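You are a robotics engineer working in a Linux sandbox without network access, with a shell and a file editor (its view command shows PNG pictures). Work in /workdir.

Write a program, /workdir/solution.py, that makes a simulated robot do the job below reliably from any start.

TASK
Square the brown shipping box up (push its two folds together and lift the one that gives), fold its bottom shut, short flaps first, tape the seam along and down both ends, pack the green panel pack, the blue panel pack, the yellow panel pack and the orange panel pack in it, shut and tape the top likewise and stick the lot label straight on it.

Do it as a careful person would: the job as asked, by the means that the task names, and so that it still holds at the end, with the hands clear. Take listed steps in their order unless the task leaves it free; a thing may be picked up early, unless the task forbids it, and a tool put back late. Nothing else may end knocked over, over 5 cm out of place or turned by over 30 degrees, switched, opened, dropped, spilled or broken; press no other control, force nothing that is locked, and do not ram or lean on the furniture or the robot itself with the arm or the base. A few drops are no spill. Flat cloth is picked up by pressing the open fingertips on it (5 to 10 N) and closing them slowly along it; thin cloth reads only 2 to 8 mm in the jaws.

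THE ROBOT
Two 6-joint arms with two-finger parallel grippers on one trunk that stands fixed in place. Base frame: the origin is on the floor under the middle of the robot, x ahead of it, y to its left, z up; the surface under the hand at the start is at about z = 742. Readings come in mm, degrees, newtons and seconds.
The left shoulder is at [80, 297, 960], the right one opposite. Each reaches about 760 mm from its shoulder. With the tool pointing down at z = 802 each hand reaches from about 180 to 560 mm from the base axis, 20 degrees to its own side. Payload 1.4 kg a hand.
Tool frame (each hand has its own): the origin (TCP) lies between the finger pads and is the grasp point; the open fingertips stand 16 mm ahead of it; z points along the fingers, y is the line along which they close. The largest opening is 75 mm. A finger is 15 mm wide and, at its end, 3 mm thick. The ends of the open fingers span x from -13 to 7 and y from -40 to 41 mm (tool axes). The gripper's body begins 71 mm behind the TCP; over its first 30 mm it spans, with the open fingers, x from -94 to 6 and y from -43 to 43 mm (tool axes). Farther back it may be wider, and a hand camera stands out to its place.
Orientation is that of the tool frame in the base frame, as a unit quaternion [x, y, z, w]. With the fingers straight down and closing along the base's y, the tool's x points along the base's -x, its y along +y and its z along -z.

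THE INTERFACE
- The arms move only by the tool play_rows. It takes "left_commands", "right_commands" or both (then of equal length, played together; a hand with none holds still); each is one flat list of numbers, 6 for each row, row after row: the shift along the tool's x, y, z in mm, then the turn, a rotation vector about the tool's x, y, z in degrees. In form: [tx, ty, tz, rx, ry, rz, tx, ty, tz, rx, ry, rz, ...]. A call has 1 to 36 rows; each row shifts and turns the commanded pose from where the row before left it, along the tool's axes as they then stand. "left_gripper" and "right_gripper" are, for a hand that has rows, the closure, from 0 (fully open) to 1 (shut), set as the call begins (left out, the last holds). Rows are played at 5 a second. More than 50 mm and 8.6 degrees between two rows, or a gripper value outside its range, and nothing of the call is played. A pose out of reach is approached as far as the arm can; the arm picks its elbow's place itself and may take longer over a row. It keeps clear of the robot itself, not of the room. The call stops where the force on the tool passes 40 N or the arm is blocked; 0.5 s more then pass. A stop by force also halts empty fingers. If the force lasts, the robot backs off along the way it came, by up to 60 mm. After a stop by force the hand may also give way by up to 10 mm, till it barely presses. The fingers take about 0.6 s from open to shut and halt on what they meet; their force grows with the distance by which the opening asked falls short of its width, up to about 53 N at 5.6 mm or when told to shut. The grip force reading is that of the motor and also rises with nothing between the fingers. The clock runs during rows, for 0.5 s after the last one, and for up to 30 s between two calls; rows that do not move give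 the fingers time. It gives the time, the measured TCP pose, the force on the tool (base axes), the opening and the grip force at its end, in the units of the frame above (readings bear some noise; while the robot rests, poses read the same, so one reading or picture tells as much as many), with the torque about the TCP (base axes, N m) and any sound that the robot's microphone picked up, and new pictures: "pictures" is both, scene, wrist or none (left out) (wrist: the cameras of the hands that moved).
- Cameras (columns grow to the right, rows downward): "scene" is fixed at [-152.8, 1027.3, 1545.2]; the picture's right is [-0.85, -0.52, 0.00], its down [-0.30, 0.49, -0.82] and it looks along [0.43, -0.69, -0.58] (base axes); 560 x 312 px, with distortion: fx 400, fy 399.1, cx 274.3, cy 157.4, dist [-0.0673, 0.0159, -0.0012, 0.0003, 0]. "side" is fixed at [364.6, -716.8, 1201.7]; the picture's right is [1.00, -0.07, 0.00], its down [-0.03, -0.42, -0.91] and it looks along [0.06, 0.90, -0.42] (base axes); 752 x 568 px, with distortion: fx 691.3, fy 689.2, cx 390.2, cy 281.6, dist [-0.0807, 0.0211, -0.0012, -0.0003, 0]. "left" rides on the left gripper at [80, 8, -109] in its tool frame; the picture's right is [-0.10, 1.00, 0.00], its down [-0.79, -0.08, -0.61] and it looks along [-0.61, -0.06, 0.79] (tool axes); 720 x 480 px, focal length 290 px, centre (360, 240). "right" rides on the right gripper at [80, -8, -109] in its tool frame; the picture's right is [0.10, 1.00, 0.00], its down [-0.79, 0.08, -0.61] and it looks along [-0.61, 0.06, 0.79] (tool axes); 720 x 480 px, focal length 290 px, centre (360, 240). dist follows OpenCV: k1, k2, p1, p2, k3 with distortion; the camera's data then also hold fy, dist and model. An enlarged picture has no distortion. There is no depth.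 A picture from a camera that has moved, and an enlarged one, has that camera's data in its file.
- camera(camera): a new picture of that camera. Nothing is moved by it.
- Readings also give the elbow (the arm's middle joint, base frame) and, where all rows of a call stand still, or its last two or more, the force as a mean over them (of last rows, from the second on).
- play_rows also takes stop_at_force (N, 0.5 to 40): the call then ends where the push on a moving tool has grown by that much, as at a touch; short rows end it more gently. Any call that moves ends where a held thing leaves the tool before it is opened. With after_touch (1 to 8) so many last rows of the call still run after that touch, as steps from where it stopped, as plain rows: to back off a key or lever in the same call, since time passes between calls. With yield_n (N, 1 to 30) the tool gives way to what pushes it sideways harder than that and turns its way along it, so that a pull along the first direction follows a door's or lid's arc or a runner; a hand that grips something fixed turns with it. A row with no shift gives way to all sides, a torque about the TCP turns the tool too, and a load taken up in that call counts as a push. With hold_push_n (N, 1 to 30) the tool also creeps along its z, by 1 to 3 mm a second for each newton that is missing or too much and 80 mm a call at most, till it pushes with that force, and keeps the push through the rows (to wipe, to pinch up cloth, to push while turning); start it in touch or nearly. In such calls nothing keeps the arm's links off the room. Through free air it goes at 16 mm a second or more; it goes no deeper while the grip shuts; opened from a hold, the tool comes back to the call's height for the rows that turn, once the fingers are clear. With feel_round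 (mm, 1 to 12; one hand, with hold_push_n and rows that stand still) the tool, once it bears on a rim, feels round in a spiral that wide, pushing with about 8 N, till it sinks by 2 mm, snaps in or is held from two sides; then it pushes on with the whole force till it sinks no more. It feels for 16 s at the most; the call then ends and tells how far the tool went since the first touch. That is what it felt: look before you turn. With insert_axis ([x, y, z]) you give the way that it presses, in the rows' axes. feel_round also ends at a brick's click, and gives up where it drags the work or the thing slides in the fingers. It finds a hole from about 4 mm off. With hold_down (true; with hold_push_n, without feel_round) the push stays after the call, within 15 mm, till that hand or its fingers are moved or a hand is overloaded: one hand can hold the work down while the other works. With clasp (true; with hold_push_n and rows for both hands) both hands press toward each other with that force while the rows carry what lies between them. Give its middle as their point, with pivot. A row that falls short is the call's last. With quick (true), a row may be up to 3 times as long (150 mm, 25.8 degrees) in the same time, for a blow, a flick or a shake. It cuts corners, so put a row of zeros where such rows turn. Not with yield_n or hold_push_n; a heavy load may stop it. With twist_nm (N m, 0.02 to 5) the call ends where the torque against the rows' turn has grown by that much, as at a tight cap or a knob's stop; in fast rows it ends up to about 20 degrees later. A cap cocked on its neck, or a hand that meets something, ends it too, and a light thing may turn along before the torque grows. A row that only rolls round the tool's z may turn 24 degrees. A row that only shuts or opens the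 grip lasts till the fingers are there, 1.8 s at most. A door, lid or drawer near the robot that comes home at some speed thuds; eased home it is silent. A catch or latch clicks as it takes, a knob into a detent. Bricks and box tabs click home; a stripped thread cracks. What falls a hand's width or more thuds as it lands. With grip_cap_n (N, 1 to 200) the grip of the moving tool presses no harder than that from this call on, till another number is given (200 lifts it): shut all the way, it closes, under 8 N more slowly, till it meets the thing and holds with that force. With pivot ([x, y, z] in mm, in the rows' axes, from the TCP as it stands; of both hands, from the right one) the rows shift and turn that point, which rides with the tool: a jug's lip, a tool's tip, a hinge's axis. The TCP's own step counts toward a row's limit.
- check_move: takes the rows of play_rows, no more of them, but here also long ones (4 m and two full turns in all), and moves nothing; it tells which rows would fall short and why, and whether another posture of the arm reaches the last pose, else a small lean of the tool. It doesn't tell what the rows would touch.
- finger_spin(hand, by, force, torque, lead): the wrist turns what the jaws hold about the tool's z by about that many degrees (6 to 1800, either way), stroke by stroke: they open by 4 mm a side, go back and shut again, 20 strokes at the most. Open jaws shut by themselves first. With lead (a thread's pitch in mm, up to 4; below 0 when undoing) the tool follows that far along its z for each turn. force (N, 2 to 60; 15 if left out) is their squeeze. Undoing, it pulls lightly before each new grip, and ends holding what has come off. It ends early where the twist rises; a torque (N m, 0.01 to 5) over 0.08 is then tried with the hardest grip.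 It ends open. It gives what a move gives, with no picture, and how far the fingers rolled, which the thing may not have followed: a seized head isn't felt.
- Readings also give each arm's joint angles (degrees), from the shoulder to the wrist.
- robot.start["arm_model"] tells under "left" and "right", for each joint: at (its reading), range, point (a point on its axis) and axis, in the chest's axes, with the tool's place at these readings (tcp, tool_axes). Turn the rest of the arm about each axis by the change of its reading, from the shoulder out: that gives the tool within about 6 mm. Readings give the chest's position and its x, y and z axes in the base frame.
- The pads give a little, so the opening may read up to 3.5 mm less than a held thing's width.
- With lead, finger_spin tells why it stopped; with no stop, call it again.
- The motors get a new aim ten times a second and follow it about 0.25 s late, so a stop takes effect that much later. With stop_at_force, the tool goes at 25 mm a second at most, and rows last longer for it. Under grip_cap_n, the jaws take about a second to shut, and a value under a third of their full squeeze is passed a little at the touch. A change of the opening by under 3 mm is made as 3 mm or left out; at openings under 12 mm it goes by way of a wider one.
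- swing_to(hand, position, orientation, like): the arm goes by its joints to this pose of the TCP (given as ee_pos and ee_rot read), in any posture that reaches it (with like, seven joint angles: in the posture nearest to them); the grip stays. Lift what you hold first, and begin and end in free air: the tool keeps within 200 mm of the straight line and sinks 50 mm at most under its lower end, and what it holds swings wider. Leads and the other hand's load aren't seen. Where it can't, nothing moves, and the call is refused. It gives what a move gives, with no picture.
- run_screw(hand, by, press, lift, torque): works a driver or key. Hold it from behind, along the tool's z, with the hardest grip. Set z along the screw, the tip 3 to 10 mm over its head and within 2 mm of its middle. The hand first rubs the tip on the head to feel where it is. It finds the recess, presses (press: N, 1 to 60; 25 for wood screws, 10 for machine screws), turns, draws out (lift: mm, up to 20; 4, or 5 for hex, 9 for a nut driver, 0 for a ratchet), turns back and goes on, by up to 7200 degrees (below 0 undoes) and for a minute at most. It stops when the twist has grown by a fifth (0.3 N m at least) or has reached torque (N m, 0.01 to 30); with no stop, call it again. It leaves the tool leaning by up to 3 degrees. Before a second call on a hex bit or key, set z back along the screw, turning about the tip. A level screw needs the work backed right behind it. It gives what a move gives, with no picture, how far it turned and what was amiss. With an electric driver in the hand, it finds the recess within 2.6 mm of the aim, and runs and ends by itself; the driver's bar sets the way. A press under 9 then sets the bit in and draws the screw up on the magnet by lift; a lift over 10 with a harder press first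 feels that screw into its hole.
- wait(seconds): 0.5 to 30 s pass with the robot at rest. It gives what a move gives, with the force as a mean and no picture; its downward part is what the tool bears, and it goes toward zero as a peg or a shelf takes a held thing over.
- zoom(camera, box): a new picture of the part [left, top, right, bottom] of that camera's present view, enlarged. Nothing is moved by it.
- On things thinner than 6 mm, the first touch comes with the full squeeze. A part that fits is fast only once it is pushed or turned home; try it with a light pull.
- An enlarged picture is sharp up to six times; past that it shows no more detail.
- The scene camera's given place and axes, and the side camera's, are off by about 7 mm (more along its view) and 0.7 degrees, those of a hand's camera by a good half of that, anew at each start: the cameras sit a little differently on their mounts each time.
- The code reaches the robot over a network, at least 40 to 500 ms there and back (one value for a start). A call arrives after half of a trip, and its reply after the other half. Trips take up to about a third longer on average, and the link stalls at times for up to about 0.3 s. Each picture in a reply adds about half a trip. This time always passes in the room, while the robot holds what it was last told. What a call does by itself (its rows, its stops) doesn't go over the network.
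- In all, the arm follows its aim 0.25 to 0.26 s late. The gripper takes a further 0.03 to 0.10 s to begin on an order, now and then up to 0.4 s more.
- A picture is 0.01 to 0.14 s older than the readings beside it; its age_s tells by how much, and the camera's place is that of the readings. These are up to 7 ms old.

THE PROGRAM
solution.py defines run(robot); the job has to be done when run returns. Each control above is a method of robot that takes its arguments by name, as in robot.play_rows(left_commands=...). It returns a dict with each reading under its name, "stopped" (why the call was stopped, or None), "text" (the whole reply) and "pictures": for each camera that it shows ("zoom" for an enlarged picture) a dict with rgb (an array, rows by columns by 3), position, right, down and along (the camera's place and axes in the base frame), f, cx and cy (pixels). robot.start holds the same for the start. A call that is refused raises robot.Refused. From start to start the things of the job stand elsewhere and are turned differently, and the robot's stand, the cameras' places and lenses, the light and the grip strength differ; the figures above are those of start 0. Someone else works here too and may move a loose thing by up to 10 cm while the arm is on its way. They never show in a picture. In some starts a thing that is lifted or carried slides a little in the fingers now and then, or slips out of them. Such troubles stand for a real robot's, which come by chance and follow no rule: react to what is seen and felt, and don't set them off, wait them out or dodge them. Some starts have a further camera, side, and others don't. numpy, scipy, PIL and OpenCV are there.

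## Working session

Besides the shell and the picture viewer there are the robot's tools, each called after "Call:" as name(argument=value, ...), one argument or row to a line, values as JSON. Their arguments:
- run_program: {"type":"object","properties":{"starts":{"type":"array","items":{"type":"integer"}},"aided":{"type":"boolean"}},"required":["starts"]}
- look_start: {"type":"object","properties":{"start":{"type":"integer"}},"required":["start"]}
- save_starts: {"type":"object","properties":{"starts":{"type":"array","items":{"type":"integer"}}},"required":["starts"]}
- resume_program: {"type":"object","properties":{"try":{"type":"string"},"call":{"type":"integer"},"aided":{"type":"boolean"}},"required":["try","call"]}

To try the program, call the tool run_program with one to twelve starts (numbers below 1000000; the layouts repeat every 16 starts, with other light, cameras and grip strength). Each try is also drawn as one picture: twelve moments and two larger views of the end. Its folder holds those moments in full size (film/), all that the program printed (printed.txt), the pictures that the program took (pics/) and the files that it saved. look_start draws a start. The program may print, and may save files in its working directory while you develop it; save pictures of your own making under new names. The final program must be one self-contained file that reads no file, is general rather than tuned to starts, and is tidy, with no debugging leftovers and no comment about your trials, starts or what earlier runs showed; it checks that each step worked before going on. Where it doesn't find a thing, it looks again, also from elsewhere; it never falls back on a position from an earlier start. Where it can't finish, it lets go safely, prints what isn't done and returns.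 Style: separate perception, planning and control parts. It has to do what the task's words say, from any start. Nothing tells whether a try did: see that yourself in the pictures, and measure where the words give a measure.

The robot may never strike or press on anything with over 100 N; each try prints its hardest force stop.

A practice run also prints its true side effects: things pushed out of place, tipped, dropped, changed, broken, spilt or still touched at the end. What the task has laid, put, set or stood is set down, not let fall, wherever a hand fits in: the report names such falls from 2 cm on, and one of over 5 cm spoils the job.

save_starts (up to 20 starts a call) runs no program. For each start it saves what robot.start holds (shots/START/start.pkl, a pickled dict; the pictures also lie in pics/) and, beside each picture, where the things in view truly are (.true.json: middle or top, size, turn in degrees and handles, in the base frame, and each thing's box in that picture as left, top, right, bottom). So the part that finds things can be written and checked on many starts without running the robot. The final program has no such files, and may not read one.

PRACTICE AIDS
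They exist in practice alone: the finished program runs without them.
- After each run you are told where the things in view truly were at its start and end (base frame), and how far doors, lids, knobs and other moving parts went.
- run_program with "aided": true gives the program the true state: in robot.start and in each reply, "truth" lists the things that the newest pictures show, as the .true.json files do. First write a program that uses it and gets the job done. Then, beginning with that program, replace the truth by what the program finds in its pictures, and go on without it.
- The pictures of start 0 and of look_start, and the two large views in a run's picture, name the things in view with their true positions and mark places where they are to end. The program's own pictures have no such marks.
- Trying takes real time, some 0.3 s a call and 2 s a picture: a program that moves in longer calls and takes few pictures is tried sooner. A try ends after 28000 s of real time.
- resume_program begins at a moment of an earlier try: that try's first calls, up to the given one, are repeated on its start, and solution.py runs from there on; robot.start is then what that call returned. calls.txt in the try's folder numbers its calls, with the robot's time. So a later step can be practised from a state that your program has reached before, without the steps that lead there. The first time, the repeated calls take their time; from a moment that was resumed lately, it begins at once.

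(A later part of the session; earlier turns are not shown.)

```bash
cd /workdir && cat src/80_worker.py src/65_planner.py
```

```text
# ======================================================================================
# Control: looking, picking up and setting down
# ======================================================================================

ATTEMPTS = 6


class Worker:
    """The robot's basic skills."""

    def __init__(self, robot):
        self.rig, self.scene = Rig(robot), Scene()
        self.plan = Planner(self.rig.arms, self.scene)

    def persist(self, action, *arguments):
        """Does something, backing off and starting anew after each setback."""
        for attempt in range(ATTEMPTS):
            try:
                if attempt:
                    self.recover()
                return action(*arguments)
            except Setback as setback:
                if attempt == ATTEMPTS - 1:
                    raise
                print('Trying again: %s.' % setback)

    def recover(self):
        """Takes the hands off whatever they touch, and sets a pack or the gun back where it was taken from."""
        rig, paths = self.rig, {}
        for hand in HANDS:
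            tool = rig.tool(hand)
            ways = [tool.moved(EZ * up - tool.R[:, 2] * back) for up, back in ((15, 35), (35, 10), (0, 35), (0, 15), (0, 0))]
            motions = [Motion(hand, [way], rig.opening(hand), rig.loads[hand]) for way in ways]
            paths[hand] = [tool] + self.plan.choose(motions, self.plan.space(spheres=rig.spheres(OTHER[hand])))[0].steps
        rig.follow(paths, step=10)
        for hand, load in rig.loads.items():
            if load and load.thing.name in MOVABLE:
                if rig.opening(hand) < 12:
                    rig.loads[hand] = None
                else:
                    self.set_down(hand, load.thing.source)

    def go(self, hand, goal, opening=None, then=()):
        """Takes a hand to a pose; the other hand first makes way for that and for the waypoints that follow."""
        rig, other = self.rig, OTHER[hand]
        there = self.plan.swept([Motion(hand, [goal, *then], WIDEST, rig.loads[hand])])
        pressing = rig.last[other] and rig.last[other].push.any()
        if not pressing and not rig.loads[other] and apart(there, rig.spheres(other)) < (30 if then else 5):
            rig.travel(other, self.rest_pose(other), self.scene.blocks())
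        rig.travel(hand, goal, self.scene.blocks(), opening)

    def rest_pose(self, hand):
        return self.rig.arms[hand].pose_at(vec(*SURVEY_POSTURES[0]))

    def perform(self, motions, step=10):
        """Brings both hands to the box and leads them through their motions together."""
        for motion in motions:
            self.go(motion.hand, motion.steps[0], motion.opening)
        self.confirm_box()
        self.rig.follow({motion.hand: motion.steps[1:] for motion in motions}, step=step)

    # ---- looking

    def look_around(self, aside=0):
        """Views of the whole table from both hands."""
        rig, views = self.rig, []
        for posture in np.array(SURVEY_POSTURES, float) - (aside, 0, 0, 0, 0, aside):
            for hand in HANDS:
                pose = rig.arms[hand].forward(posture)
                space = self.plan.space(spheres=rig.spheres(OTHER[hand]))
                if not rig.loads[hand] and self.plan.rate(Motion(hand, [pose], WIDEST), space=space) > -30 \
                        and space.clearance(rig.body(hand, WIDEST), posture) > 10:
                    rig.travel(hand, rig.arms[hand].pose_at(posture), self.scene.blocks(), WIDEST)
                    views += rig.look(hand)
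        return views

    def note(self, name, views):
        """Updates a thing's place from these views; gives the thing if they show it."""
        found = recognise(self.scene[name], views, self.scene) if views else None
        if not found:
            return None
        thing, sighting = found
        thing.joints = sighting.joints
        return self.scene.put(thing, at_height(sighting.pose, thing.z))

    def find(self, name, views=()):
        """Finds a thing in these views, or else by looking around from several places."""
        thing = self.note(name, views) or self.note(name, self.look_around()) or self.note(name, self.look_around(25))
        if not thing:
            raise Setback('the %s is not to be seen' % title(name))
        return thing

    def face(self, hand, point, bearing, *standoff):
        """Points a hand's camera at a place."""
        space = self.plan.space(spheres=self.rig.spheres(OTHER[hand]))
        self.go(hand, self.plan.viewpoint(hand, point, bearing, space, *standoff), WIDEST)

    def watch_box(self, bearings=(-60, 60)):
        """Views of the box from each free hand."""
        middle = self.scene['box'].blocks()[0].pose.p
        hands = [hand for hand in HANDS if not self.rig.loads[hand]]
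        for hand in hands:
            self.face(hand, middle, bearings[HANDS.index(hand)])
        return self.rig.look(*hands)

    def see_box(self, form=None, pose=None):
        """Looks at the box, which is expected to have this form and pose."""
        self.scene.put(form or self.scene['box'], pose or self.scene['box'].pose)
        return self.find('box', self.watch_box())

    def confirm_box(self):
        """A last look from where the hands are, to make sure that the box and the things round it are where they expect them."""
        box, views = self.scene['box'], self.rig.look(*HANDS)
        sighting = fit_shape(Shape(box.shape.layers, box.joints, box.shape.spreads), views, box.pose, tolerance=7)
        if sighting.share < .5 or sighting.sound() and moved_much(box.pose, sighting.pose, 18, 8):
            self.note('box', views)
            raise Setback('the box has moved')
        if self.keep_track(views):
            raise Setback('something has been moved')

    def keep_track(self, views):
        """Notes the packs and the gun where these views show them shifted; tells whether any is."""
        things = [thing for name, thing in self.scene.items() if name in MOVABLE and thing.pose]
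        places = [(thing, moved_to(thing, views, self.scene)) for thing in things]
        return any([self.scene.put(thing, place) for thing, place in places if place])

    # ---- picking up and setting down

    def locate(self, name):
        return self.scene[name] if self.scene[name].pose else self.find(name)

    def take(self, hand, name, choose_grip, force=None):
        """Grips a thing where a last look from above finds it, and lifts it."""
        rig, thing, (opening, usual_force) = self.rig, self.locate(name), HANDLING[name]
        for _ in range(ATTEMPTS):
            grip, expected = choose_grip(thing), thing.pose
            above = self.plan.hover(hand, expected @ grip, (75, 55))
            self.go(hand, above, opening)
            views = rig.look(hand)
            thing = self.find(name, views)
            if not self.keep_track(views) and not moved_much(expected, thing.pose) and not moved_much(above, rig.target(hand)):
                break
        else:
            raise Setback('the %s does not stay put' % title(name))
        tool = thing.pose @ grip
        self.plan.missed.append(tool)
        rig.move(hand, withdrawn(tool, 38), step=12, openings={hand: self.plan.opening(hand, thing, tool)})
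        rig.settle(hand)
        rig.shift(hand, tool.p - withdrawn(tool, 38).p, step=9)
        rig.settle(hand, goal=tool)
        rig.grip(hand, 0, 5, grip_cap_n=force or usual_force)
        if abs(rig.opening(hand) - thing.size[1]) > 8 or rig.tool(hand).gap(tool)[0] > 10:
            rig.grip(hand, opening, grip_cap_n=200)
            rig.move(hand, above)
            raise Setback('the grip on the %s missed' % title(name))
        self.plan.missed.pop()
        rig.loads[hand] = Load(thing, grip if name in PACK_COLOURS else squared(grip))
        thing.source, thing.pose = thing.pose, None
        self.check_load(hand)
        rig.move(hand, withdrawn(tool, 55), step=9)

    def check_load(self, hand):
        """Notes how the held thing lies between the fingers; tells whether it is seen to sit properly."""
        rig, load = self.rig, self.rig.loads[hand]
        grip = seen_grip(load.thing, load.grip, *rig.look(hand))
        rig.loads[hand] = Load(load.thing, grip or load.grip)
        return bool(grip)

    def release(self, hand, opening):
        self.rig.last[hand], self.rig.loads[hand] = Step(self.rig.target(hand)), None
        self.rig.shift(hand, 0 * EZ)
        self.rig.grip(hand, opening, grip_cap_n=200)

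    def set_down(self, hand, place):
        """Sets the held thing down on the table."""
        rig, thing = self.rig, self.rig.loads[hand].thing
        self.go(hand, self.plan.hover(hand, place @ rig.loads[hand].grip, (55,) if thing.name in PACK_COLOURS else (110, 80, 55)))
        self.check_load(hand)
        tool = place @ rig.loads[hand].grip
        rig.move(hand, tool.moved(EZ * 40), tool.moved(EZ * 8), step=10)
        rig.move(hand, tool.moved(-EZ), step=4)
        return self.let_lie(hand, thing, place)

    def let_lie(self, hand, thing, place):
        """Lets go of a thing that has come down at this place, and sees where it lies."""
        self.release(hand, HANDLING[thing.name][0])
        self.scene.put(thing, place)
        self.rig.move(hand, withdrawn(self.rig.target(hand), 56), step=15)
        return self.find(thing.name, self.rig.look(hand))


# ======================================================================================
# Planning: choosing places, grips and attitudes
# ======================================================================================

AMPLE = 20.0        # a rating, in mm to spare, that needs no bettering
GUN_LIFT = 145.0
PACK_OPENING, GUN_OPENING = 58.0, 60.0
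HANDLING = {'tape gun': (GUN_OPENING, 200), **dict.fromkeys(PACK_COLOURS, (PACK_OPENING, 12))}     # opening and grip force


class Motion:
    """One hand's waypoints, with its opening and what it holds."""

    def __init__(self, hand, steps, opening=0, load=None):
        self.hand, self.steps, self.opening, self.load = hand, [as_step(step) for step in steps], opening, load


def best(options, rating, enough=AMPLE):
    """The first option that rates well enough, else the best, and its rating; `rating(option, floor)` may give up at the floor."""
    choice, top = None, -np.inf
    for option in options:
        score = rating(option, top)
        if score > top:
            choice, top = option, score
        if top >= enough:
            break
    return choice, top


def need(choice, score, what, least=-3):
    if score < least:
        raise Setback('there is no room or reach to ' + what)
    return choice


def moved_much(before, after, distance=10, angle=6):
    return (before.gap(after) > vec(distance, angle)).any()


def facing_robot(x, y):
    """The box's pose at a place, turned so that both hands can clasp its ends."""
    return flat_pose((x, y, MAT_Z), -90 + y / 7)


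def footprint(pose, size, centre=(0, 0, 0)):
    """Low spheres that cover a rectangle on the table."""
    xs, ys = (np.linspace(-1, 1, int(length / 28) + 1) * (length / 2 - 16) for length in size[:2])
    return np.array([(*(pose @ (centre[0] + x, centre[1] + y, 0))[:2], TABLE_Z + 30, 24) for x in xs for y in ys])


class Planner:
    """Chooses among the ways to do a piece of work by their reach and clearance."""

    def __init__(self, arms, scene):
        self.arms, self.scene = arms, scene
        self.missed = []        # the tool poses of grips that have failed

    def space(self, *without, spheres=None):
        return Space(self.scene.blocks(*without), spheres)

    def spheres(self, motion, step):
        arm = self.arms[motion.hand]
        return Body(arm, motion.opening, motion.load and motion.load.spheres).spheres(arm.angles_for(step.pose)[0])

    def swept(self, motions):
        return np.vstack([self.spheres(motion, step) for motion in motions for step in motion.steps])

    def rate(self, motion, floor=-np.inf, space=None, touched=None):
        """What a motion has to spare in reach and clearance; near the fingertips it may come close to what it touches."""
        score = AMPLE
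        for step in motion.steps:
            score = min(score, 3 * self.arms[motion.hand].angles_for(step.pose, step.forces(motion.load))[1])
            if score <= floor:
                return score
        for step, surface in zip(motion.steps, touched or itertools.repeat(None)) if space else ():
            spheres = self.spheres(motion, step)
            gaps = space.arm_gaps(spheres)
            if surface:
                from_tip = np.linalg.norm(spheres[:, :3] - step.pose @ step.at, axis=1)
                gaps = np.minimum(gaps, surface.gaps(spheres) + np.maximum(0, 25 - .3 * from_tip))
            score = min(score, gaps.min())
            if score <= floor:
                break
        return score

    def choose(self, motions, space, touched=None):
        return best(motions, partial(self.rate, space=space, touched=touched))

    def over_table(self, *without):
        """The obstacles for a hand that works right down at the table top."""
        return Space(self.scene.blocks(*without)[1:])

    def in_the_way(self, spheres):
        low = spheres[spheres[:, 2] - spheres[:, 3] < GUN_Z + 45]
        return [name for name in MOVABLE
                if name in self.scene and self.scene[name].pose and Space(self.scene[name].blocks()).gaps(low).min() < 5]

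    # ---- looking

    def viewpoint(self, hand, point, bearing, space, distance=340, steepness=48):
        """A tool pose whose camera sees a point in the free part of its picture, looking about along this bearing."""
        def pose(turned, tilted, nearer, roll):
            ray = level(bearing + turned) * cosd(steepness + tilted) - EZ * sind(steepness + tilted)
            R = axes(ray, level(bearing + turned + 90)) @ turn(EZ, roll) @ turn(EX, -20)
            return Pose(point - ray * distance * (1 - nearer / 100), R) @ self.arms[hand].mount().inv()
        changes = sorted(itertools.product((0, 20, -20, 40, -40, 65, -65), (0, -10, 10, -20), (0, 15), (0, 30, -30, 60, -60)),
                         key=lambda change: np.abs(change) @ (1, 2, 1.5, .6))
        motion = need(*self.choose((Motion(hand, [pose(*change)], WIDEST) for change in changes), space), 'look at the work', 5)
        return motion.steps[0].pose

    # ---- the box

    def roll(self, tube, spot, hand, space, first=0):
        pitches = sorted(range(94, 131, 3), key=lambda pitch: abs(pitch - 113))
        return self.choose((Motion(hand, rolling_path(tube, spot, hand, pitch)[first:], CLASP_OPENING) for pitch in pitches), space)

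    def flip(self, box, spot, hand, space):
        options = itertools.product((130, 150, 110), (180, 160, 200, 140), (118, 105, 131, 144, 157, 92))
        return self.choose((Motion(hand, flipping_path(box, spot, hand, *option)) for option in options), space)

    def shove(self, box, spot, hand, space):
        options = itertools.product((180, 150, 210), (92, 270, 110, 250))
        return self.choose((Motion(hand, shoving_path(box, spot, hand, *option)) for option in options), space)

    def align(self, tube, goal, hand, space):
        return self.choose((Motion(hand, aligning_path(tube, goal, hand, pitch), WIDEST) for pitch in (140, 125, 155, 170)), space)

    def spin(self, box, goal, hand, space, ends=False):
        way = np.sign(wrap(goal.yaw - box.yaw))
        stations = [box.blend(at_height(goal, box.p[2]), part) for part in (0, 0, 0, .25, .5, .75, 1, 1, 1)]
        presses = [(0, 22), (0, 0)] + [(1, 0)] * 5 + [(0, 0), (0, 22)]
        normal = unit(wall_push(stations[4], hand, way, ends, DOWN, 1).push)
        motions = (Motion(hand, [wall_push(at, hand, way, ends, R, *press) for at, press in zip(stations, presses)])
                   for R in attitudes(normal, (45, 30, 10), (0, 25, -25, 45, -45)))
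        return self.choose(motions, space, [Space(standing_box(box.p[2], 90, 90).blocks(at)) for at in stations])

    def both(self, way, start, goal, *without, **options):
        """Both hands' motions in moving the box, and their joint rating."""
        motions, scores = zip(*(way(start, goal, hand, self.space('box', *without), **options) for hand in HANDS))
        return list(motions), min(scores)

    def work_at(self, spot):
        """The main motions of all the work on the standing box at this spot."""
        motions = self.both(self.flip, spot, spot, *MOVABLE)[0] + self.both(self.roll, spot, spot, *MOVABLE, first=8)[0]
        for rim in (UPTURNED_RIM, UPRIGHT_RIM):
            box, turned = at_height(spot, rim), flat_pose(at_height(spot, rim).p, TAPING_YAW)
            motions += [Motion(hand, [short_flap(box, hand, -30, 55), short_flap(box, hand, 160, 45, 4.5), long_flap(box, hand, -10, 0, 95),
                                      long_flap(box, hand, -10), long_flap(box, hand, 20, 9), long_flap(box, hand, 90, 7)]) for hand in HANDS]
            steps = [stroke[-1] for stroke in taping_strokes(turned, WORK_GRIP).values()]
            motions.append(Motion('right', steps, 22, Load(self.scene['tape gun'], WORK_GRIP)))
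        load = Load(pack('blue'), Pose((-4, 0, -4), DOWN))
        slots = [(x, y, MAT_Z + 7 + 40 * layer) for x, y, layer in PACK_SLOTS]
        return motions + [self.packing(box, HANDS[k // 2], load, slot)[0] for k, slot in enumerate(slots)]

    def work_spot(self):
        """Where the box is to stand for all the work on it, and the room that this work takes, as spheres."""
        space, plans = self.space('box', *MOVABLE), []
        for x, y in itertools.product((395, 380, 410, 425), (-20, 0, -40, 20, -55)):
            spot = facing_robot(x, y)
            motions = self.work_at(spot)
            room = np.vstack([self.swept(motions), (x, y, TABLE_Z + 30, np.hypot(HALF_LENGTH, HALF_WIDTH) + 15)])
            score = min(self.scene.inset([spot.p]) - 80, *(self.rate(motion, space=space) for motion in motions))
            plans.append((score - 1.5 * len(self.in_the_way(room)), spot, room))
        score, spot, room = max(plans, key=lambda plan: plan[0])
        return need(spot, score, 'work on the box', -15), room

    def squaring(self, flat, goal, shift, spot, floor=-np.inf):
        """The rating of squaring the box up after drawing it to a goal, and the room that this takes."""
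        tube, strokes = goal @ Pose(EX * shift), squaring_strokes(goal, shift)
        motions = [Motion(hand, path[::-8], HOOK_OPENING * (hand == 'right')) for stroke in strokes.values() for hand, path in stroke.items()]
        motions += [Motion(hand, [fold_pinch(goal, 2, 0, 12)[hand], fold_pinch(goal, 30, 16)[hand]]) for hand in HANDS]
        motions += [Motion(hand, dragging_path(flat, goal, hand)[3:6:2]) for hand in HANDS if goal is not flat]
        space = self.over_table('box', *MOVABLE)
        lying = footprint(goal, *sleeve().bulk[0])
        score = min(self.scene.inset(lying) + 25, AMPLE if goal is flat else space.gaps(lying).min() + 15)
        for motion in motions:
            score = min(score, self.rate(motion, floor, space)) if score > floor else score
        if score <= floor:
            return score, None
        rolls, rolling = self.both(self.roll, tube, spot, *MOVABLE)
        room = [self.swept(motions + rolls), footprint(tube, *sleeve(90).bulk[0])]
        if goal is not flat:
            passed = np.vstack([footprint(flat.blend(goal, part), *sleeve().bulk[0]) for part in (.35, .7, 1)])
            room.append(passed[Space(sleeve().blocks(flat.moved(EZ * 22))).gaps(passed) > -20])
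        return min(score, rolling), np.vstack(room)

    def squaring_plan(self, flat, spot, may_drag):
        """Where to draw the flat box, how far to shift it as it opens, and the room needed."""
        options = [(flat, shift) for shift in (0, 30, 60, 90, 120)]
        for x, y, shift in itertools.product((400, 420, 440, 460), range(30, -151, -30), (0, 50, 100)) if may_drag else ():
            options.append((facing_robot(x, y) @ Pose(-EX * shift), shift))

        def cost(goal, shift):
            return abs(shift) / 60 + (0 if goal is flat else 3 + flat.gap(goal)[0] / 60)

        def rating(option, floor):
            score, room = self.squaring(flat, *option, spot, floor + cost(*option)) if 12 - cost(*option) > floor else (floor, None)
            return floor if room is None else min(score, 12) - cost(*option) - 3 * len(self.in_the_way(room))
        (goal, shift), _ = best(sorted(options, key=lambda option: cost(*option)), rating)
        return goal, shift, self.squaring(flat, goal, shift, spot)[1]

    def rolling_start(self, tube, spot):
        """Where to shove the lying sleeve so that it can be stood up from there."""
        def rating(goal, floor):
            lying = footprint(goal, *sleeve(90).bulk[0])
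            score = min(self.both(self.roll, goal, spot, *MOVABLE)[1], self.over_table('box', *MOVABLE).gaps(lying).min() + 15, 10)
            cost = tube.gap(goal)[0] / 25
            return min(score, self.both(self.align, tube, goal, *MOVABLE)[1]) - cost if score - cost > floor else floor
        return best((facing_robot(x, y) for x in (425, 400, 450) for y in range(30, -121, -30)), rating)[0]

    def steadying(self, box, load):
        """Where the left fingertips hold the box down beside the seam while the gun passes."""
        strokes = taping_strokes(box, load.grip)
        passing = Motion('right', strokes['over'][-1:] + strokes['along'][:-1] + strokes['down'][1::5] + strokes['down'][2:3] + strokes['cut'][-1:], 22, load)
        spots = [box @ (x, 58, 1.5) for x in (-40, 0, 40)]
        motions = (Motion('left', [touch(spot - R[:, 2] * 22, -EZ, R, 0, 8), touch(spot, -EZ, R), touch(spot, -EZ, R, 18)])
                   for spot in spots for R in attitudes(-box.R[:, 1]) + attitudes(box.R[:, 0]))
        top = Space(standing_box(box.p[2], 90, 90).blocks(box))
        return self.choose(motions, self.space('box', spheres=self.swept([passing])), [top] * 3)

    # ---- loose things

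    def gripping(self, thing, pose, hand, grip, floor=-np.inf):
        """The rating of a grip on a thing that lies at this pose."""
        tool, lift = pose @ grip, GUN_LIFT if grip is WORK_GRIP else 55
        return self.rate(Motion(hand, [tool, withdrawn(tool, lift)], HANDLING[thing.name][0]), floor, self.over_table(thing.name))

    def opening(self, hand, thing, tool):
        """How wide there is room to open the fingers round a thing."""
        space, least = self.over_table(thing.name), HANDLING[thing.name][0]
        return best((least + 14, least + 7, least), lambda mm, _: space.gaps(placed_spheres(tool, hand_spheres(mm))).min(), 6)[0]

    def hover(self, hand, tool, heights):
        """A pose above this one, at the first of these heights that is well in reach."""
        return best((withdrawn(tool, height) for height in heights), lambda pose, _: self.rate(Motion(hand, [pose])))[0]

    def carry_grip(self, gun, *places):
        """The most upright grip that takes the gun from where it lies to these places, and its rating."""
        def rating(grip, floor):
            ratings = [self.gripping(gun, pose, 'right', squared(grip), floor) for pose in places]
            return min(self.gripping(gun, gun.pose, 'right', grip, floor), 10 if grip.R[1, 2] == 0 else -3, *ratings)
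        return best(gun_grips(gun), rating, 10)

    def pack_grip(self, thing, hand, tilts):
        """The best grip on a lying pack, among those that have not failed where it lies, and its rating."""
        grips = [grip for grip in pack_grips(thing, hand, tilts)
                 if not upended(thing) and all(moved_much(thing.pose @ grip, tool) for tool in self.missed)]
        rating = partial(self.gripping, thing, thing.pose, hand)
        grip, _ = best(grips, lambda grip, _: rating(grip) - 12 * np.linalg.norm(grip.R[:2, 2]))
        return grip, rating(grip) if grip else -np.inf

    def freeing(self, thing, hand):
        """A place near a hemmed-in or upended pack where it can be gripped, and the fingertips' motion that pushes it there."""
        space = self.over_table(thing.name)

        def nudge(way, distance):
            goal = thing.pose @ Pose(way * distance)
            motions = (Motion(hand, nudging_path(thing, way, distance, R)) for R in attitudes(goal.R @ way, (5, 30), (0, 20, -20, 35, -35)))
            return goal, *self.choose(motions, space, [Space(thing.blocks(at)) for at in [thing.pose] * 2 + [goal] * 3])

        def rating(option, floor):
            way = [thing.pose @ Pose(np.multiply(*option) * part) for part in (.3, .65, 1)]
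            passed = np.vstack([placed_spheres(pose, thing.spheres) for pose in way])
            score = min(self.scene.inset(passed) - 10, space.gaps(passed).min() + 10)
            grips = pack_grips(thing, hand, ANY_TILT) if score > floor else ()
            score = min(score, best(grips, partial(self.gripping, thing, way[-1], hand), 5)[1])
            return min(score, nudge(*option)[2] + 4) if score > floor else score
        options = ((way, distance) for distance in ((80,) if upended(thing) else (30, 60, 90, 130)) for way in (EY, -EY, EX, -EX))
        return nudge(*need(*best(options, rating, 5), 'push the %s clear' % title(thing.name), -5))[:2]

    def packing(self, box, hand, load, slot):
        for apex in (215, 320, 600):
            motion, score = self.choose((Motion(hand, packing_path(box, hand, load, slot, tilt, apex), 46, load) for tilt in (15, 22, 30, 38)), None)
            if score > 3:
                break
        return motion, score

    def parking(self, thing, hand, grips, room, bearings):
        """The nearest place outside the room where a thing can lie, turned from the arm's line by one of these bearings."""
        for other in (self.scene[name] for name in MOVABLE if name in self.scene and name != thing.name):
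            if other.pose:
                room = np.vstack([room, placed_spheres(other.pose, np.column_stack([cuboid((24, 56, 0)), [30] * 8]))])
        room = room[room[:, 2] - room[:, 3] < GUN_Z + 50]
        space, poses = Space(self.scene.blocks(thing.name)[1:], room), []
        for x, y, bearing in itertools.product(range(180, 620, 20), range(140, 760, 20), bearings):
            place = vec(x, y * SIDE[hand], thing.z)
            poses.append(flat_pose(place, heading(outward(hand, place)) + bearing))

        def rating(pose, floor):
            spheres = placed_spheres(pose, thing.spheres)
            score = self.scene.inset(spheres) - 10
            score = min(score, space.gaps(spheres).min()) if score > floor else score
            for grip in grips:
                score = min(score, self.gripping(thing, pose, hand, grip, floor)) if score > floor else score
            return score
        poses.sort(key=lambda pose: vec(1, .5) @ thing.source.gap(pose))
        return need(*best(poses, rating), 'put the %s aside' % title(thing.name), 0)

    # ---- the label

    def label_place(self, box, grip):
        """Where on the box's top, lengthwise beside the seam, and at what pitch the left hand can lay the label."""
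        top, others = Space(self.scene['box'].blocks()), self.space('box')

        def rating(option, floor):
            over, *_, laid = label_lowering(*option)
            ways = [laid @ flat_pose((0, 0, 0), yaw) @ grip for yaw in (-6, 6)] + [over @ grip] + label_leaving(laid @ grip)[1:]
            return self.rate(Motion('left', ways), floor, others, [top] * 3)
        return best(itertools.product([box @ flat_pose((0, y, 3), yaw) for y in (37, -37) for yaw in (-90, 90)], (24, 30, 36, 42)), rating, 11)

    def label_pinch(self, label, box):
        """The bearing, the way round and the tilt with which the left hand pinches the label's free end."""
        space, feeder = self.space('lot label'), Space(label.blocks()[:1])

        def rating(option, floor):
            path = peeling_path(label.pose, label_grip(*option))
            score = self.rate(Motion('left', path, LABEL_OPENING), floor, space, [feeder] * len(path))
            return min(score, self.label_place(box, label_grip(*option[:2]))[1]) if score > floor else score
        options = itertools.product((0, 15, -15, 30, -30, 45, -45), (-1, 1), (18, 24, 30, 36))
        return best(sorted(options, key=lambda option: abs(option[0]) + 8 * option[1] + 2 * option[2]), rating, 11)

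    def dabbing(self, place, left_arm):
        """The right hand's attitude for pressing the label on while the left hand still holds it."""
        top, space = Space(self.scene['box'].blocks()), self.space('box', spheres=left_arm)
        return best(attitudes(-place.R[:, 1], (20, 35, 50)), lambda R, floor: self.rate(Motion('right', label_dab(place, R, 25)[:3]), floor, space, [top] * 3))
```

```bash
cd /workdir && cat src/47_scene.py; cat tools/lib.py; cat dev/harness.py
```

```text
# ======================================================================================
# Perception: the table and what lies on it
# ======================================================================================

SURVEY_POSTURES = [[-15, -8, 103, 85, 90, -15], [-15, 10, 87, 70, 88, -10], [35, 16, 80, 82, 90, 22], [40, -6, 103, 84, 90, 40]]
FURNITURE = [Block(Pose((500, 0, TABLE_Z - 100)), (1400, 2400, 200)), Block(Pose((0, 0, 826)), (338, 880, 82))]
NOT_YET_SEEN = [Block(Pose((615, 0, 885), turn(EY, CARD_LEAN)), (12, 1460, 340)), Block(Pose((500, 0, 790)), (700, 1400, 100))]


class Scene(dict):
    """The loose things by name, the table's outline and the fixed obstacles."""

    def __init__(self):
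        super().__init__((thing.name, thing) for thing in (sleeve(spread=0), tape_gun(), lot_label(), *map(pack, PACK_COLOURS)))
        self.fixed, self.table = FURNITURE + NOT_YET_SEEN, None

    def put(self, thing, pose):
        self[thing.name], thing.pose = thing, pose
        return thing

    def blocks(self, *without):
        return self.fixed + [block for name, thing in self.items() if thing.pose and name not in without for block in thing.blocks()]

    def inset(self, points):
        """How far the outermost of these points lies inside the table's edge."""
        return min(cv2.pointPolygonTest(self.table, (float(x), float(y)), True) for x, y, *_ in points)

    def holds(self, sighting):
        """Whether a sighting lies on the table, which may go on unseen toward the robot."""
        return self.table is None or max(self.inset([sighting.pose.p + EX * ahead]) for ahead in (0, 150)) > -5


def find_card(points):
    """The leaning instruction card, as the plane that most of the scene points above the table lie on."""
    points = points[(points[:, 2] > TABLE_Z + 20) & (points[:, 2] < TABLE_Z + 300) & (np.abs(points[:, 1]) < 600)]
    most, card = 0, None
    for yaw in range(-35, 36):
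        R = turn(EZ, yaw) @ turn(EY, CARD_LEAN)
        depth, across, _ = (points @ R).T
        near = np.abs(depth - np.arange(-100, 500, 3)[:, None]) < 5
        on = near[near.sum(1).argmax()]
        if on.sum() > most:
            middle = R @ vec(depth[on].mean(), np.percentile(across[on], (2, 98)).mean(), 0)
            most, card = on.sum(), Pose(middle + R[:, 2] * (TABLE_Z - middle[2]) / R[2, 2], R)
    if most < 30:
        raise Failure('the instruction card is not found')
    return Block(card, (60, CARD_WIDTH + 30, CARD_HEIGHT), (28, 0, CARD_HEIGHT / 2))


def find_table(views):
    """The outline of the table top, as a convex polygon."""
    green = cv2.morphologyEx((Chart.votes(views, 'table', TABLE_Z) > .2).astype(np.uint8), cv2.MORPH_OPEN, np.ones((3, 3)))
    count, labels = cv2.connectedComponents(green)
    pieces = [Chart.points(0)[labels == k][:, :2] for k in range(1, count)]
    pieces = [piece for piece in pieces if len(piece) > 100 and np.abs(piece[:, 1]).min() < 500]
    if not pieces:
        raise Failure('the table is not found')
    return cv2.convexHull(np.vstack(pieces).astype(np.float32))[:, 0]


def recognise(thing, views, scene):
    """Looks for a thing where it was, then round about, anywhere and in its other forms; gives it and its sighting, or None."""
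    guesses, found = [], []
    if thing.pose:
        sighting = fit_shape(thing.shape, views, at_height(thing.pose, thing.z))
        if sighting.sound(.8):
            return thing, sighting
        guesses = [sighting.pose] + [thing.pose.moved(70 * level(bearing)) for bearing in range(0, 360, 60)]
        found = [(thing, sighting)]
    for form in [thing] + [variant() for variant in thing.variants]:
        found.append((form, search_shape(form.shape, views, form.z, form.yaws, guesses)))
        if found[-1][1].sound(.8) and scene.holds(found[-1][1]):
            break

    def trust(item):
        form, sighting = item
        before = thing.pose or sighting.pose
        turned = abs(wrap(sighting.pose.yaw - before.yaw, form.yaws.stop - form.yaws.start))
        return sighting.share - .04 * (form is not thing) - .1 * (before.gap(sighting.pose)[0] > 120) - .41 * (turned > 100)
    found = [(form, sighting) for form, sighting in found
             if sighting.sound() and scene.holds(sighting) and (form is thing or sighting.length > 340)]
    return max((item for item in found if trust(item) > .6), key=trust, default=None)


def height_error(scene, views):
    """By how much the calibrated arms see the things on the table too high."""
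    free = ON_TABLE + (0, 0, 5, 0, 0, 0)
    errors = [fit_shape(thing.shape, views, thing.pose, free).pose.p[2] - thing.z for thing in scene.values() if thing.pose]
    return float(np.median(errors or 0))


def long_flap_angles(box):
    """How far each hand's long flap is seen to be folded in; one that only leans a little has not been creased."""
    return {hand: angle * (angle > 25) for hand, angle in zip(('right', 'left'), box.joints[3:])}


TAPE_CONTRAST = .12


def patch_tint(view, centre, u, v):
    """The hue of a small rectangle with these half sides, or None where it is hidden or seen edge on."""
    points = centre + np.array([a * u + b * v for a in np.linspace(-1, 1, 9) for b in np.linspace(-1, 1, 9)])
    if view.sample(view.clear, points).min() > .9 and unit(view.pose.p - centre) @ unit(np.cross(u, v)) > .3:
        return np.array([np.median(view.sample(tint, points)) for tint in view.tints[:2]])


def tape_contrasts(box, views):
    """How the hue along the tape's way, from one end wall to the other, differs from the card beside it; NaN where unseen."""
    stations = [((x, 0, 2), EX) for x in np.linspace(-96, 96, 9)] + [((end * HALF_LENGTH, 0, -28), -end * EZ) for end in (-1, 1)]
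    contrasts = []
    for point, along in stations:
        rows = [[patch_tint(view, box @ (point + EY * y), box.R @ along * 9, box.R[:, 1] * 9) for y in (-12, 12, -44, 44)] for view in views]
        contrasts.append(max((np.linalg.norm(row[k] - row[k + 2]) for row in rows for k in (0, 1)
                              if row[k] is not None and row[k + 2] is not None), default=np.nan))
    return np.array(contrasts)


def shows_taped_top(views, box):
    """Whether there is tape all along the middle of this rim, as there cannot be on an open box."""
    strip = box @ np.array(list(itertools.product(range(-96, 97, 6), range(-12, 13, 6), [2])))
    return sum(view.sample((view.masks['orange'] - .7) * view.clear, strip).sum() for view in views) > 0


def moved_to(thing, views, scene):
    """The new place of a thing, if these views show that it has been shifted."""
    sighting = fit_shape(thing.shape, views, thing.pose)
    if not sighting.sound(.7, 5):
        sighting = search_shape(thing.shape, views, thing.z, thing.yaws)
    shifted = sighting.sound(.8) and scene.holds(sighting) and 18 < thing.pose.gap(sighting.pose)[0] < 130
    return at_height(sighting.pose, thing.z) if shifted else None


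def seen_grip(thing, grip, view):
    """The grip in which a hand's own view shows what it held in this grip; None if that is askew, or if the gun droops."""
    nearest = {colour: [max((grip.inv() @ part for part in parts), key=lambda part: part[:, 0].mean())]
               for colour, parts in thing.shape.layers().items()}
    is_pack = thing.name in PACK_COLOURS
    sighting = fit_shape(Shape(nearest), [view], view.tool, vec(12, 1, 4 if is_pack else 10, 0, 0, 0))
    shift = view.tool.inv() @ sighting.pose
    return grip @ shift.inv() if (sighting.share > .35 if is_pack else sighting.share > .7 and shift.p[2] < 5) else None


def shows_pack(views, colour, box, top):
    """Whether a pack's colour shows inside the open box, where the pack would have its top at this height."""
    points = at_height(box, top) @ np.array(list(itertools.product(range(-104, 105, 4), range(-68, 69, 4), [0])))
    shade = {'green': 'table', 'orange': 'deep orange'}.get(colour, colour)
    return any(view.sample(view.masks[shade] * view.clear, points).sum() * 16 > 800 for view in views)


def label_twist(label, views, expected):
    """How a pinched label is shifted and turned in its plane from this pose; None if it is not seen there."""
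    pinch = Pose(LABEL_PINCH)
    sighting = max((fit_shape(label.shape, views, expected @ pinch @ Pose(R=turn(EZ, twist) @ turn(EX, -4)) @ pinch.inv(), vec(8, 8, 4, 6, 4, 10))
                    for twist in (0, -10, 10)), key=lambda sighting: sighting.share)
    offset = expected.inv() @ sighting.pose
    return flat_pose(offset.p * (1, 1, 0), offset.yaw) if sighting.share > .55 else None


# offline helpers: exec the src modules, load logs, build Views
import glob,pickle,sys,os,json,time
for _f in sorted(glob.glob('/workdir/src/*.py')): exec(compile(open(_f).read(),_f,'exec'))
np.set_printoptions(precision=1, suppress=True, linewidth=200)
from PIL import Image
def load(run,start='*'):
    return pickle.load(open(glob.glob(f'/workdir/runs/{int(run):03d}_start{start}')[0]+'/log.pkl','rb'))
def arms_of(errors):
    arms={h:Arm(h) for h in HANDS}
    for h in HANDS: arms[h].errors=np.array(errors[h],float)
    return arms
def views_of(log,arms=None):
    """{call: View} for hand pictures and their zooms"""
    arms=arms or arms_of(log[-1]['errors']); out={}; last=None
    for k,e in enumerate(log):
        if 'left_joint angles' in e: last=e
        elif last is None: last=e['read']
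        for c,p in (e.get('pictures') or {}).items():
            h=c if c in HANDS else None
            if c=='zoom':
                h=[h for h in HANDS if np.linalg.norm(np.array(p['position'])-last[h+'_ee_pos'])<150]; h=h[0] if h else None
            if h: out[(e.get('n',k),c)]=View(p,arms[h],np.array(last[h+'_joint angles'])[[0,1,3,4,5,6]],last[h+'_width'])
    for a in arms.values():
        g=[v.rgb[400:450,200:500].mean((0,1)) for (n,c),v in out.items() if v.arm is a and c!='zoom']
        if g: a.grey=np.mean(g,0)
    return out
def ortho(view,frame,xr,yr,res=.5):
    xs=np.arange(*xr,res); ys=np.arange(yr[1],yr[0],-res); X,Y=np.meshgrid(xs,ys)
    px,d=view.project(frame@np.stack([X,Y,0*X],-1)); px[d<5]=-10
    return cv2.remap(view.rgb,px.astype(np.float32),None,cv2.INTER_LINEAR)
def grid(img,xr,yr,res=.5,step=20):
    img=img.copy()
    for x in range(int(np.ceil(xr[0]/step))*step,int(xr[1]),step):
        c=int((x-xr[0])/res); img[::3,c]=(0,255,255); cv2.putText(img,str(x),(c+1,10),0,.33,(255,255,0))
    for y in range(int(np.ceil(yr[0]/step))*step,int(yr[1]),step):
        r=int((yr[1]-y)/res)-1; img[r,::3]=(0,255,255); cv2.putText(img,str(y),(0,r-1),0,.33,(255,255,0))
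    return img
def sheet(imgs,cols,out='/workdir/view/m.png',w=None):
    if w: imgs=[cv2.resize(i,(w,int(i.shape[0]*w/i.shape[1])),interpolation=cv2.INTER_AREA) for i in imgs]
    imgs=[np.dstack([i]*3) if i.ndim==2 else i for i in imgs]
    H=max(i.shape[0] for i in imgs); W=max(i.shape[1] for i in imgs); rows=-(-len(imgs)//cols)
    M=np.zeros((H*rows,W*cols,3),np.uint8)
    for k,i in enumerate(imgs): M[H*(k//cols):H*(k//cols)+i.shape[0],W*(k%cols):W*(k%cols)+i.shape[1]]=i
    Image.fromarray(M).save(out)
def triangulate(pairs):
    A=np.zeros((3,3)); b=np.zeros(3)
    for v,px in pairs:
        d=v.rays(px); P=np.eye(3)-np.outer(d,d); A+=P; b+=P@v.pose.p
    p=np.linalg.solve(A,b); return p,[round(float(np.linalg.norm(v.project(p)[0]-px)),1) for v,px in pairs]
def draw(view,shape,s,img=None,col=(255,0,255)):
    img=view.rgb.copy() if img is None else img
    for parts in shape.layers(*s.joints).values():
        for p in parts:
            px,d=view.project(s.pose@p)
            if d.min()>10: cv2.polylines(img,[cv2.convexHull(np.round(px*8).astype(np.int32))],True,col,1,cv2.LINE_AA,3)
    return img
MC=dict(table=(0,70,40),neutral=(110,110,110),green=(0,255,0),card=(200,160,110),red=(255,0,0),orange=(255,128,0),yellow=(255,255,0),blue=(0,80,255),white=(255,255,255))
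def classes(v):
    im=np.zeros_like(v.rgb)
    for k,c in MC.items(): im[v.masks[k]>0]=c
    im[v.clear==0]//=3; return im
import io,zlib
class Spy: pass
def thaw(b,reading=None):
    class U(pickle.Unpickler):
        def persistent_load(s,n): return reading if n=='<reading>' else None if n[0]=='<' else globals()[n]
    return U(io.BytesIO(zlib.decompress(b))).load()
def entry(log,n): return [e for e in log if e['n']==n][0] if n>=0 else log[n]
def job_at(log,n): e=entry(log,n); return thaw(e['job'],e)
def pics(log,lo=0,hi=9999,arms=None):
    """new-style log -> list of Views (with .n, .truth)"""
    arms=arms or job_at(log,-1).rig.arms; out=[]
    for e in log:
        for v in e['views'] if lo<=e['n']<=hi else ():
            out.append(View(dict(v['picture'],rgb=cv2.imdecode(v['picture']['rgb'],1)),arms[v['hand']],v['q'],v['opening'],v['torques'],v['screens'].astype(float))); out[-1].n=e['n']; out[-1].truth=e['truth']
    return out
def tagged(v,img=None):
    img=(v.rgb if img is None else img).copy(); cv2.putText(img,'%d %s'%(v.n,v.arm.hand[0]),(5,470),0,1,(255,255,0),2); return img


# ---------------------------------------------------------------- development harness
import pickle, time, traceback, io, sys, zlib
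np.set_printoptions(precision=1, suppress=True, linewidth=200)
class _P(pickle.Pickler):
    def persistent_id(s,o):
        if isinstance(o,Spy): return '<robot>'
        if isinstance(o,dict) and 'left_ee_pos' in o: return '<reading>'
        if isinstance(o,View): return '<view>'
        n=getattr(o,'__name__',None) if callable(o) else None
        return n if n and globals().get(n) is o else None
def freeze(o):
    f=io.BytesIO(); _P(f).dump(o); return zlib.compress(f.getvalue())
def thaw(b,spy=None,reading=None):
    class U(pickle.Unpickler):
        def persistent_load(s,n): return spy if n=='<robot>' else reading if n=='<reading>' else None if n=='<view>' else globals()[n]
    return U(io.BytesIO(zlib.decompress(b))).load()
class Spy:
    def __init__(s,robot):
        s.r=robot; s.start=robot.start; s.Refused=robot.Refused; s.n=0; s.log=[]; s.truth={}; s.cpu=time.process_time(); s.job=None
        if RESUME: s.n=RESUME['n']; s.truth=RESUME['truth']
        s.note(robot.start,'start',{})
    def note(s,r,what,kw):
        for t in r.get('truth') or []:
            k=t['name'].replace('brown shipping ','')
            if s.truth.get(k)!=t: s.truth[k]=t
        e={k:v for k,v in {**(s.job.rig.reading if s.job and what in('camera','zoom') else {}),**r}.items() if k not in('truth','pictures','text','arm_model') and 'chest' not in k}
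        f=sys._getframe(); where=[]
        while f:
            if f.f_globals is globals() and f.f_code.co_name not in("note","call","f","run",'persist','play','follow','move','sweep','<lambda>','w','<module>','<listcomp>'): where.append(f.f_code.co_name)
            f=f.f_back
        e.update(n=s.n,what=what,truth=dict(s.truth),fresh=[t['name'].replace('brown shipping ','') for t in r.get('truth') or []],args={k:(len(v)//6 if 'commands' in k else v) for k,v in kw.items()},where=where[::-1],say=[],views=[])
        s.log.append(e)
    def snap(s):
        if s.job: s.log[-1].update(job=freeze(s.job),step=s.step)
    def __getattr__(s,name):
        def f(**kw):
            cpu=time.process_time()-s.cpu
            if 'job' not in s.log[-1]: s.snap()
            r=getattr(s.r,name)(**kw); s.n+=1; s.note(r,name,kw); s.log[-1]['cpu']=cpu; s.cpu=time.process_time()
            return r
        return f
def say(*a): SPY.log[-1]['say'].append(' '.join(str(round(x,2) if isinstance(x,float) else x) for x in a))
def _tap(owner,name,after):
    old=owner[name] if isinstance(owner,dict) else getattr(owner,name)
    def w(*a,**k):
        r=old(*a,**k); after(r,*a,**k); return r
    owner.__setitem__(name,w) if isinstance(owner,dict) else setattr(owner,name,w)
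def _keep(r,v,picture,arm,q,opening,torques=0,screens=()):
    if type(SPY.r).__name__=='Mock': return
    jpg=cv2.imencode('.jpg',v.rgb,[cv2.IMWRITE_JPEG_QUALITY,93,cv2.IMWRITE_JPEG_SAMPLING_FACTOR,cv2.IMWRITE_JPEG_SAMPLING_FACTOR_444])[1]
    SPY.log[-1]['views'].append(dict(picture=dict(picture,rgb=jpg),hand=arm.hand,q=q,opening=opening,torques=torques,screens=np.float32(screens)))
def _print(*a): say('PRINT',*a); sys.stdout.write('[%d] %s\n'%(SPY.n,' '.join(map(str,a))[:130]))
def run(robot):
    global SPY, print
    SPY=spy=Spy(robot); print=_print
    _tap(View,'__init__',_keep)
    if robot.start.get('truth'): _tap(Rig,'look',lambda r,*a:spy.step and spy.camera(camera='scene'))
    _tap(globals(),'recognise',lambda r,t,*a,**k:say('see',t.name,*((r[1].pose.p,round(r[1].pose.yaw,1),r[1].joints,'share',float(r[1].share),'doubt',float(r[1].doubt)) if r else('NOT FOUND',))))
    _tap(globals(),'fit_shape',lambda r,*a,**k:sys._getframe(2).f_code.co_name.startswith(('confirm','check')) and say('conf',r.pose.p,round(r.pose.yaw,1),r.joints,'share',float(r.share),'doubt',float(r.doubt)))
    _tap(globals(),'need',lambda r,c,score,what,*a:say('need',what,float(score)))
    _tap(Rig,'overshoot',lambda r,g,h:say('overshoot',h,float(r)))
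    _tap(Worker,'check_load',lambda r,w,h:say('load',r,w.rig.loads[h].grip.p))
    job=thaw(RESUME['job'],spy,dict(RESUME['read'],text='')) if RESUME else Job(spy)
    job.rig.last=dict.fromkeys(HANDS); spy.job=job; steps=job.steps(); spy.step=FIRST if FIRST is not None else RESUME['step'] if RESUME else 0
    try:
        if 'main' in globals(): return main(job)
        while spy.step<min(len(steps),LAST+1):
            say('STEP',spy.step,steps[spy.step][0]); spy.snap()
            job.persist(steps[spy.step][1]); spy.step+=1
        spy.snap()
        print('reached step',spy.step,'t',job.rig.reading['time'])
    except Exception as e:
        say(traceback.format_exc()[-1500:] if not isinstance(e,Failure) else '')
        print('EXC step',spy.step,repr(e)[:100]); print([f'{f.name}:{f.lineno}' for f in traceback.extract_tb(e.__traceback__)][-5:])
        if type(robot).__name__=='Mock' and not isinstance(e,Failure): raise
    finally:
        if 'job' not in spy.log[-1]: spy.snap()
        pickle.dump(spy.log,open('log.pkl','wb'))
def peek(cam='scene',at=(420,-10,880),half=85):
    p=SPY.camera(camera=cam)['pictures'][cam]
    d=np.array(at)-p['position']; z=d@p['along']; c=p['cx']+p['f']*(d@p['right'])/z; r=p['cy']+p['f']*(d@p['down'])/z
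    h=p['f']*half*3/z
    SPY.zoom(camera=cam,box=[int(c-h),int(r-h*.8),int(c+h),int(r+h*.8)])
def slow(rows,**k):
    global ROWS_PER_CALL
    ROWS_PER_CALL=rows
    _tap(Rig,'call',lambda r,*a,**kk:peek(**k))
```

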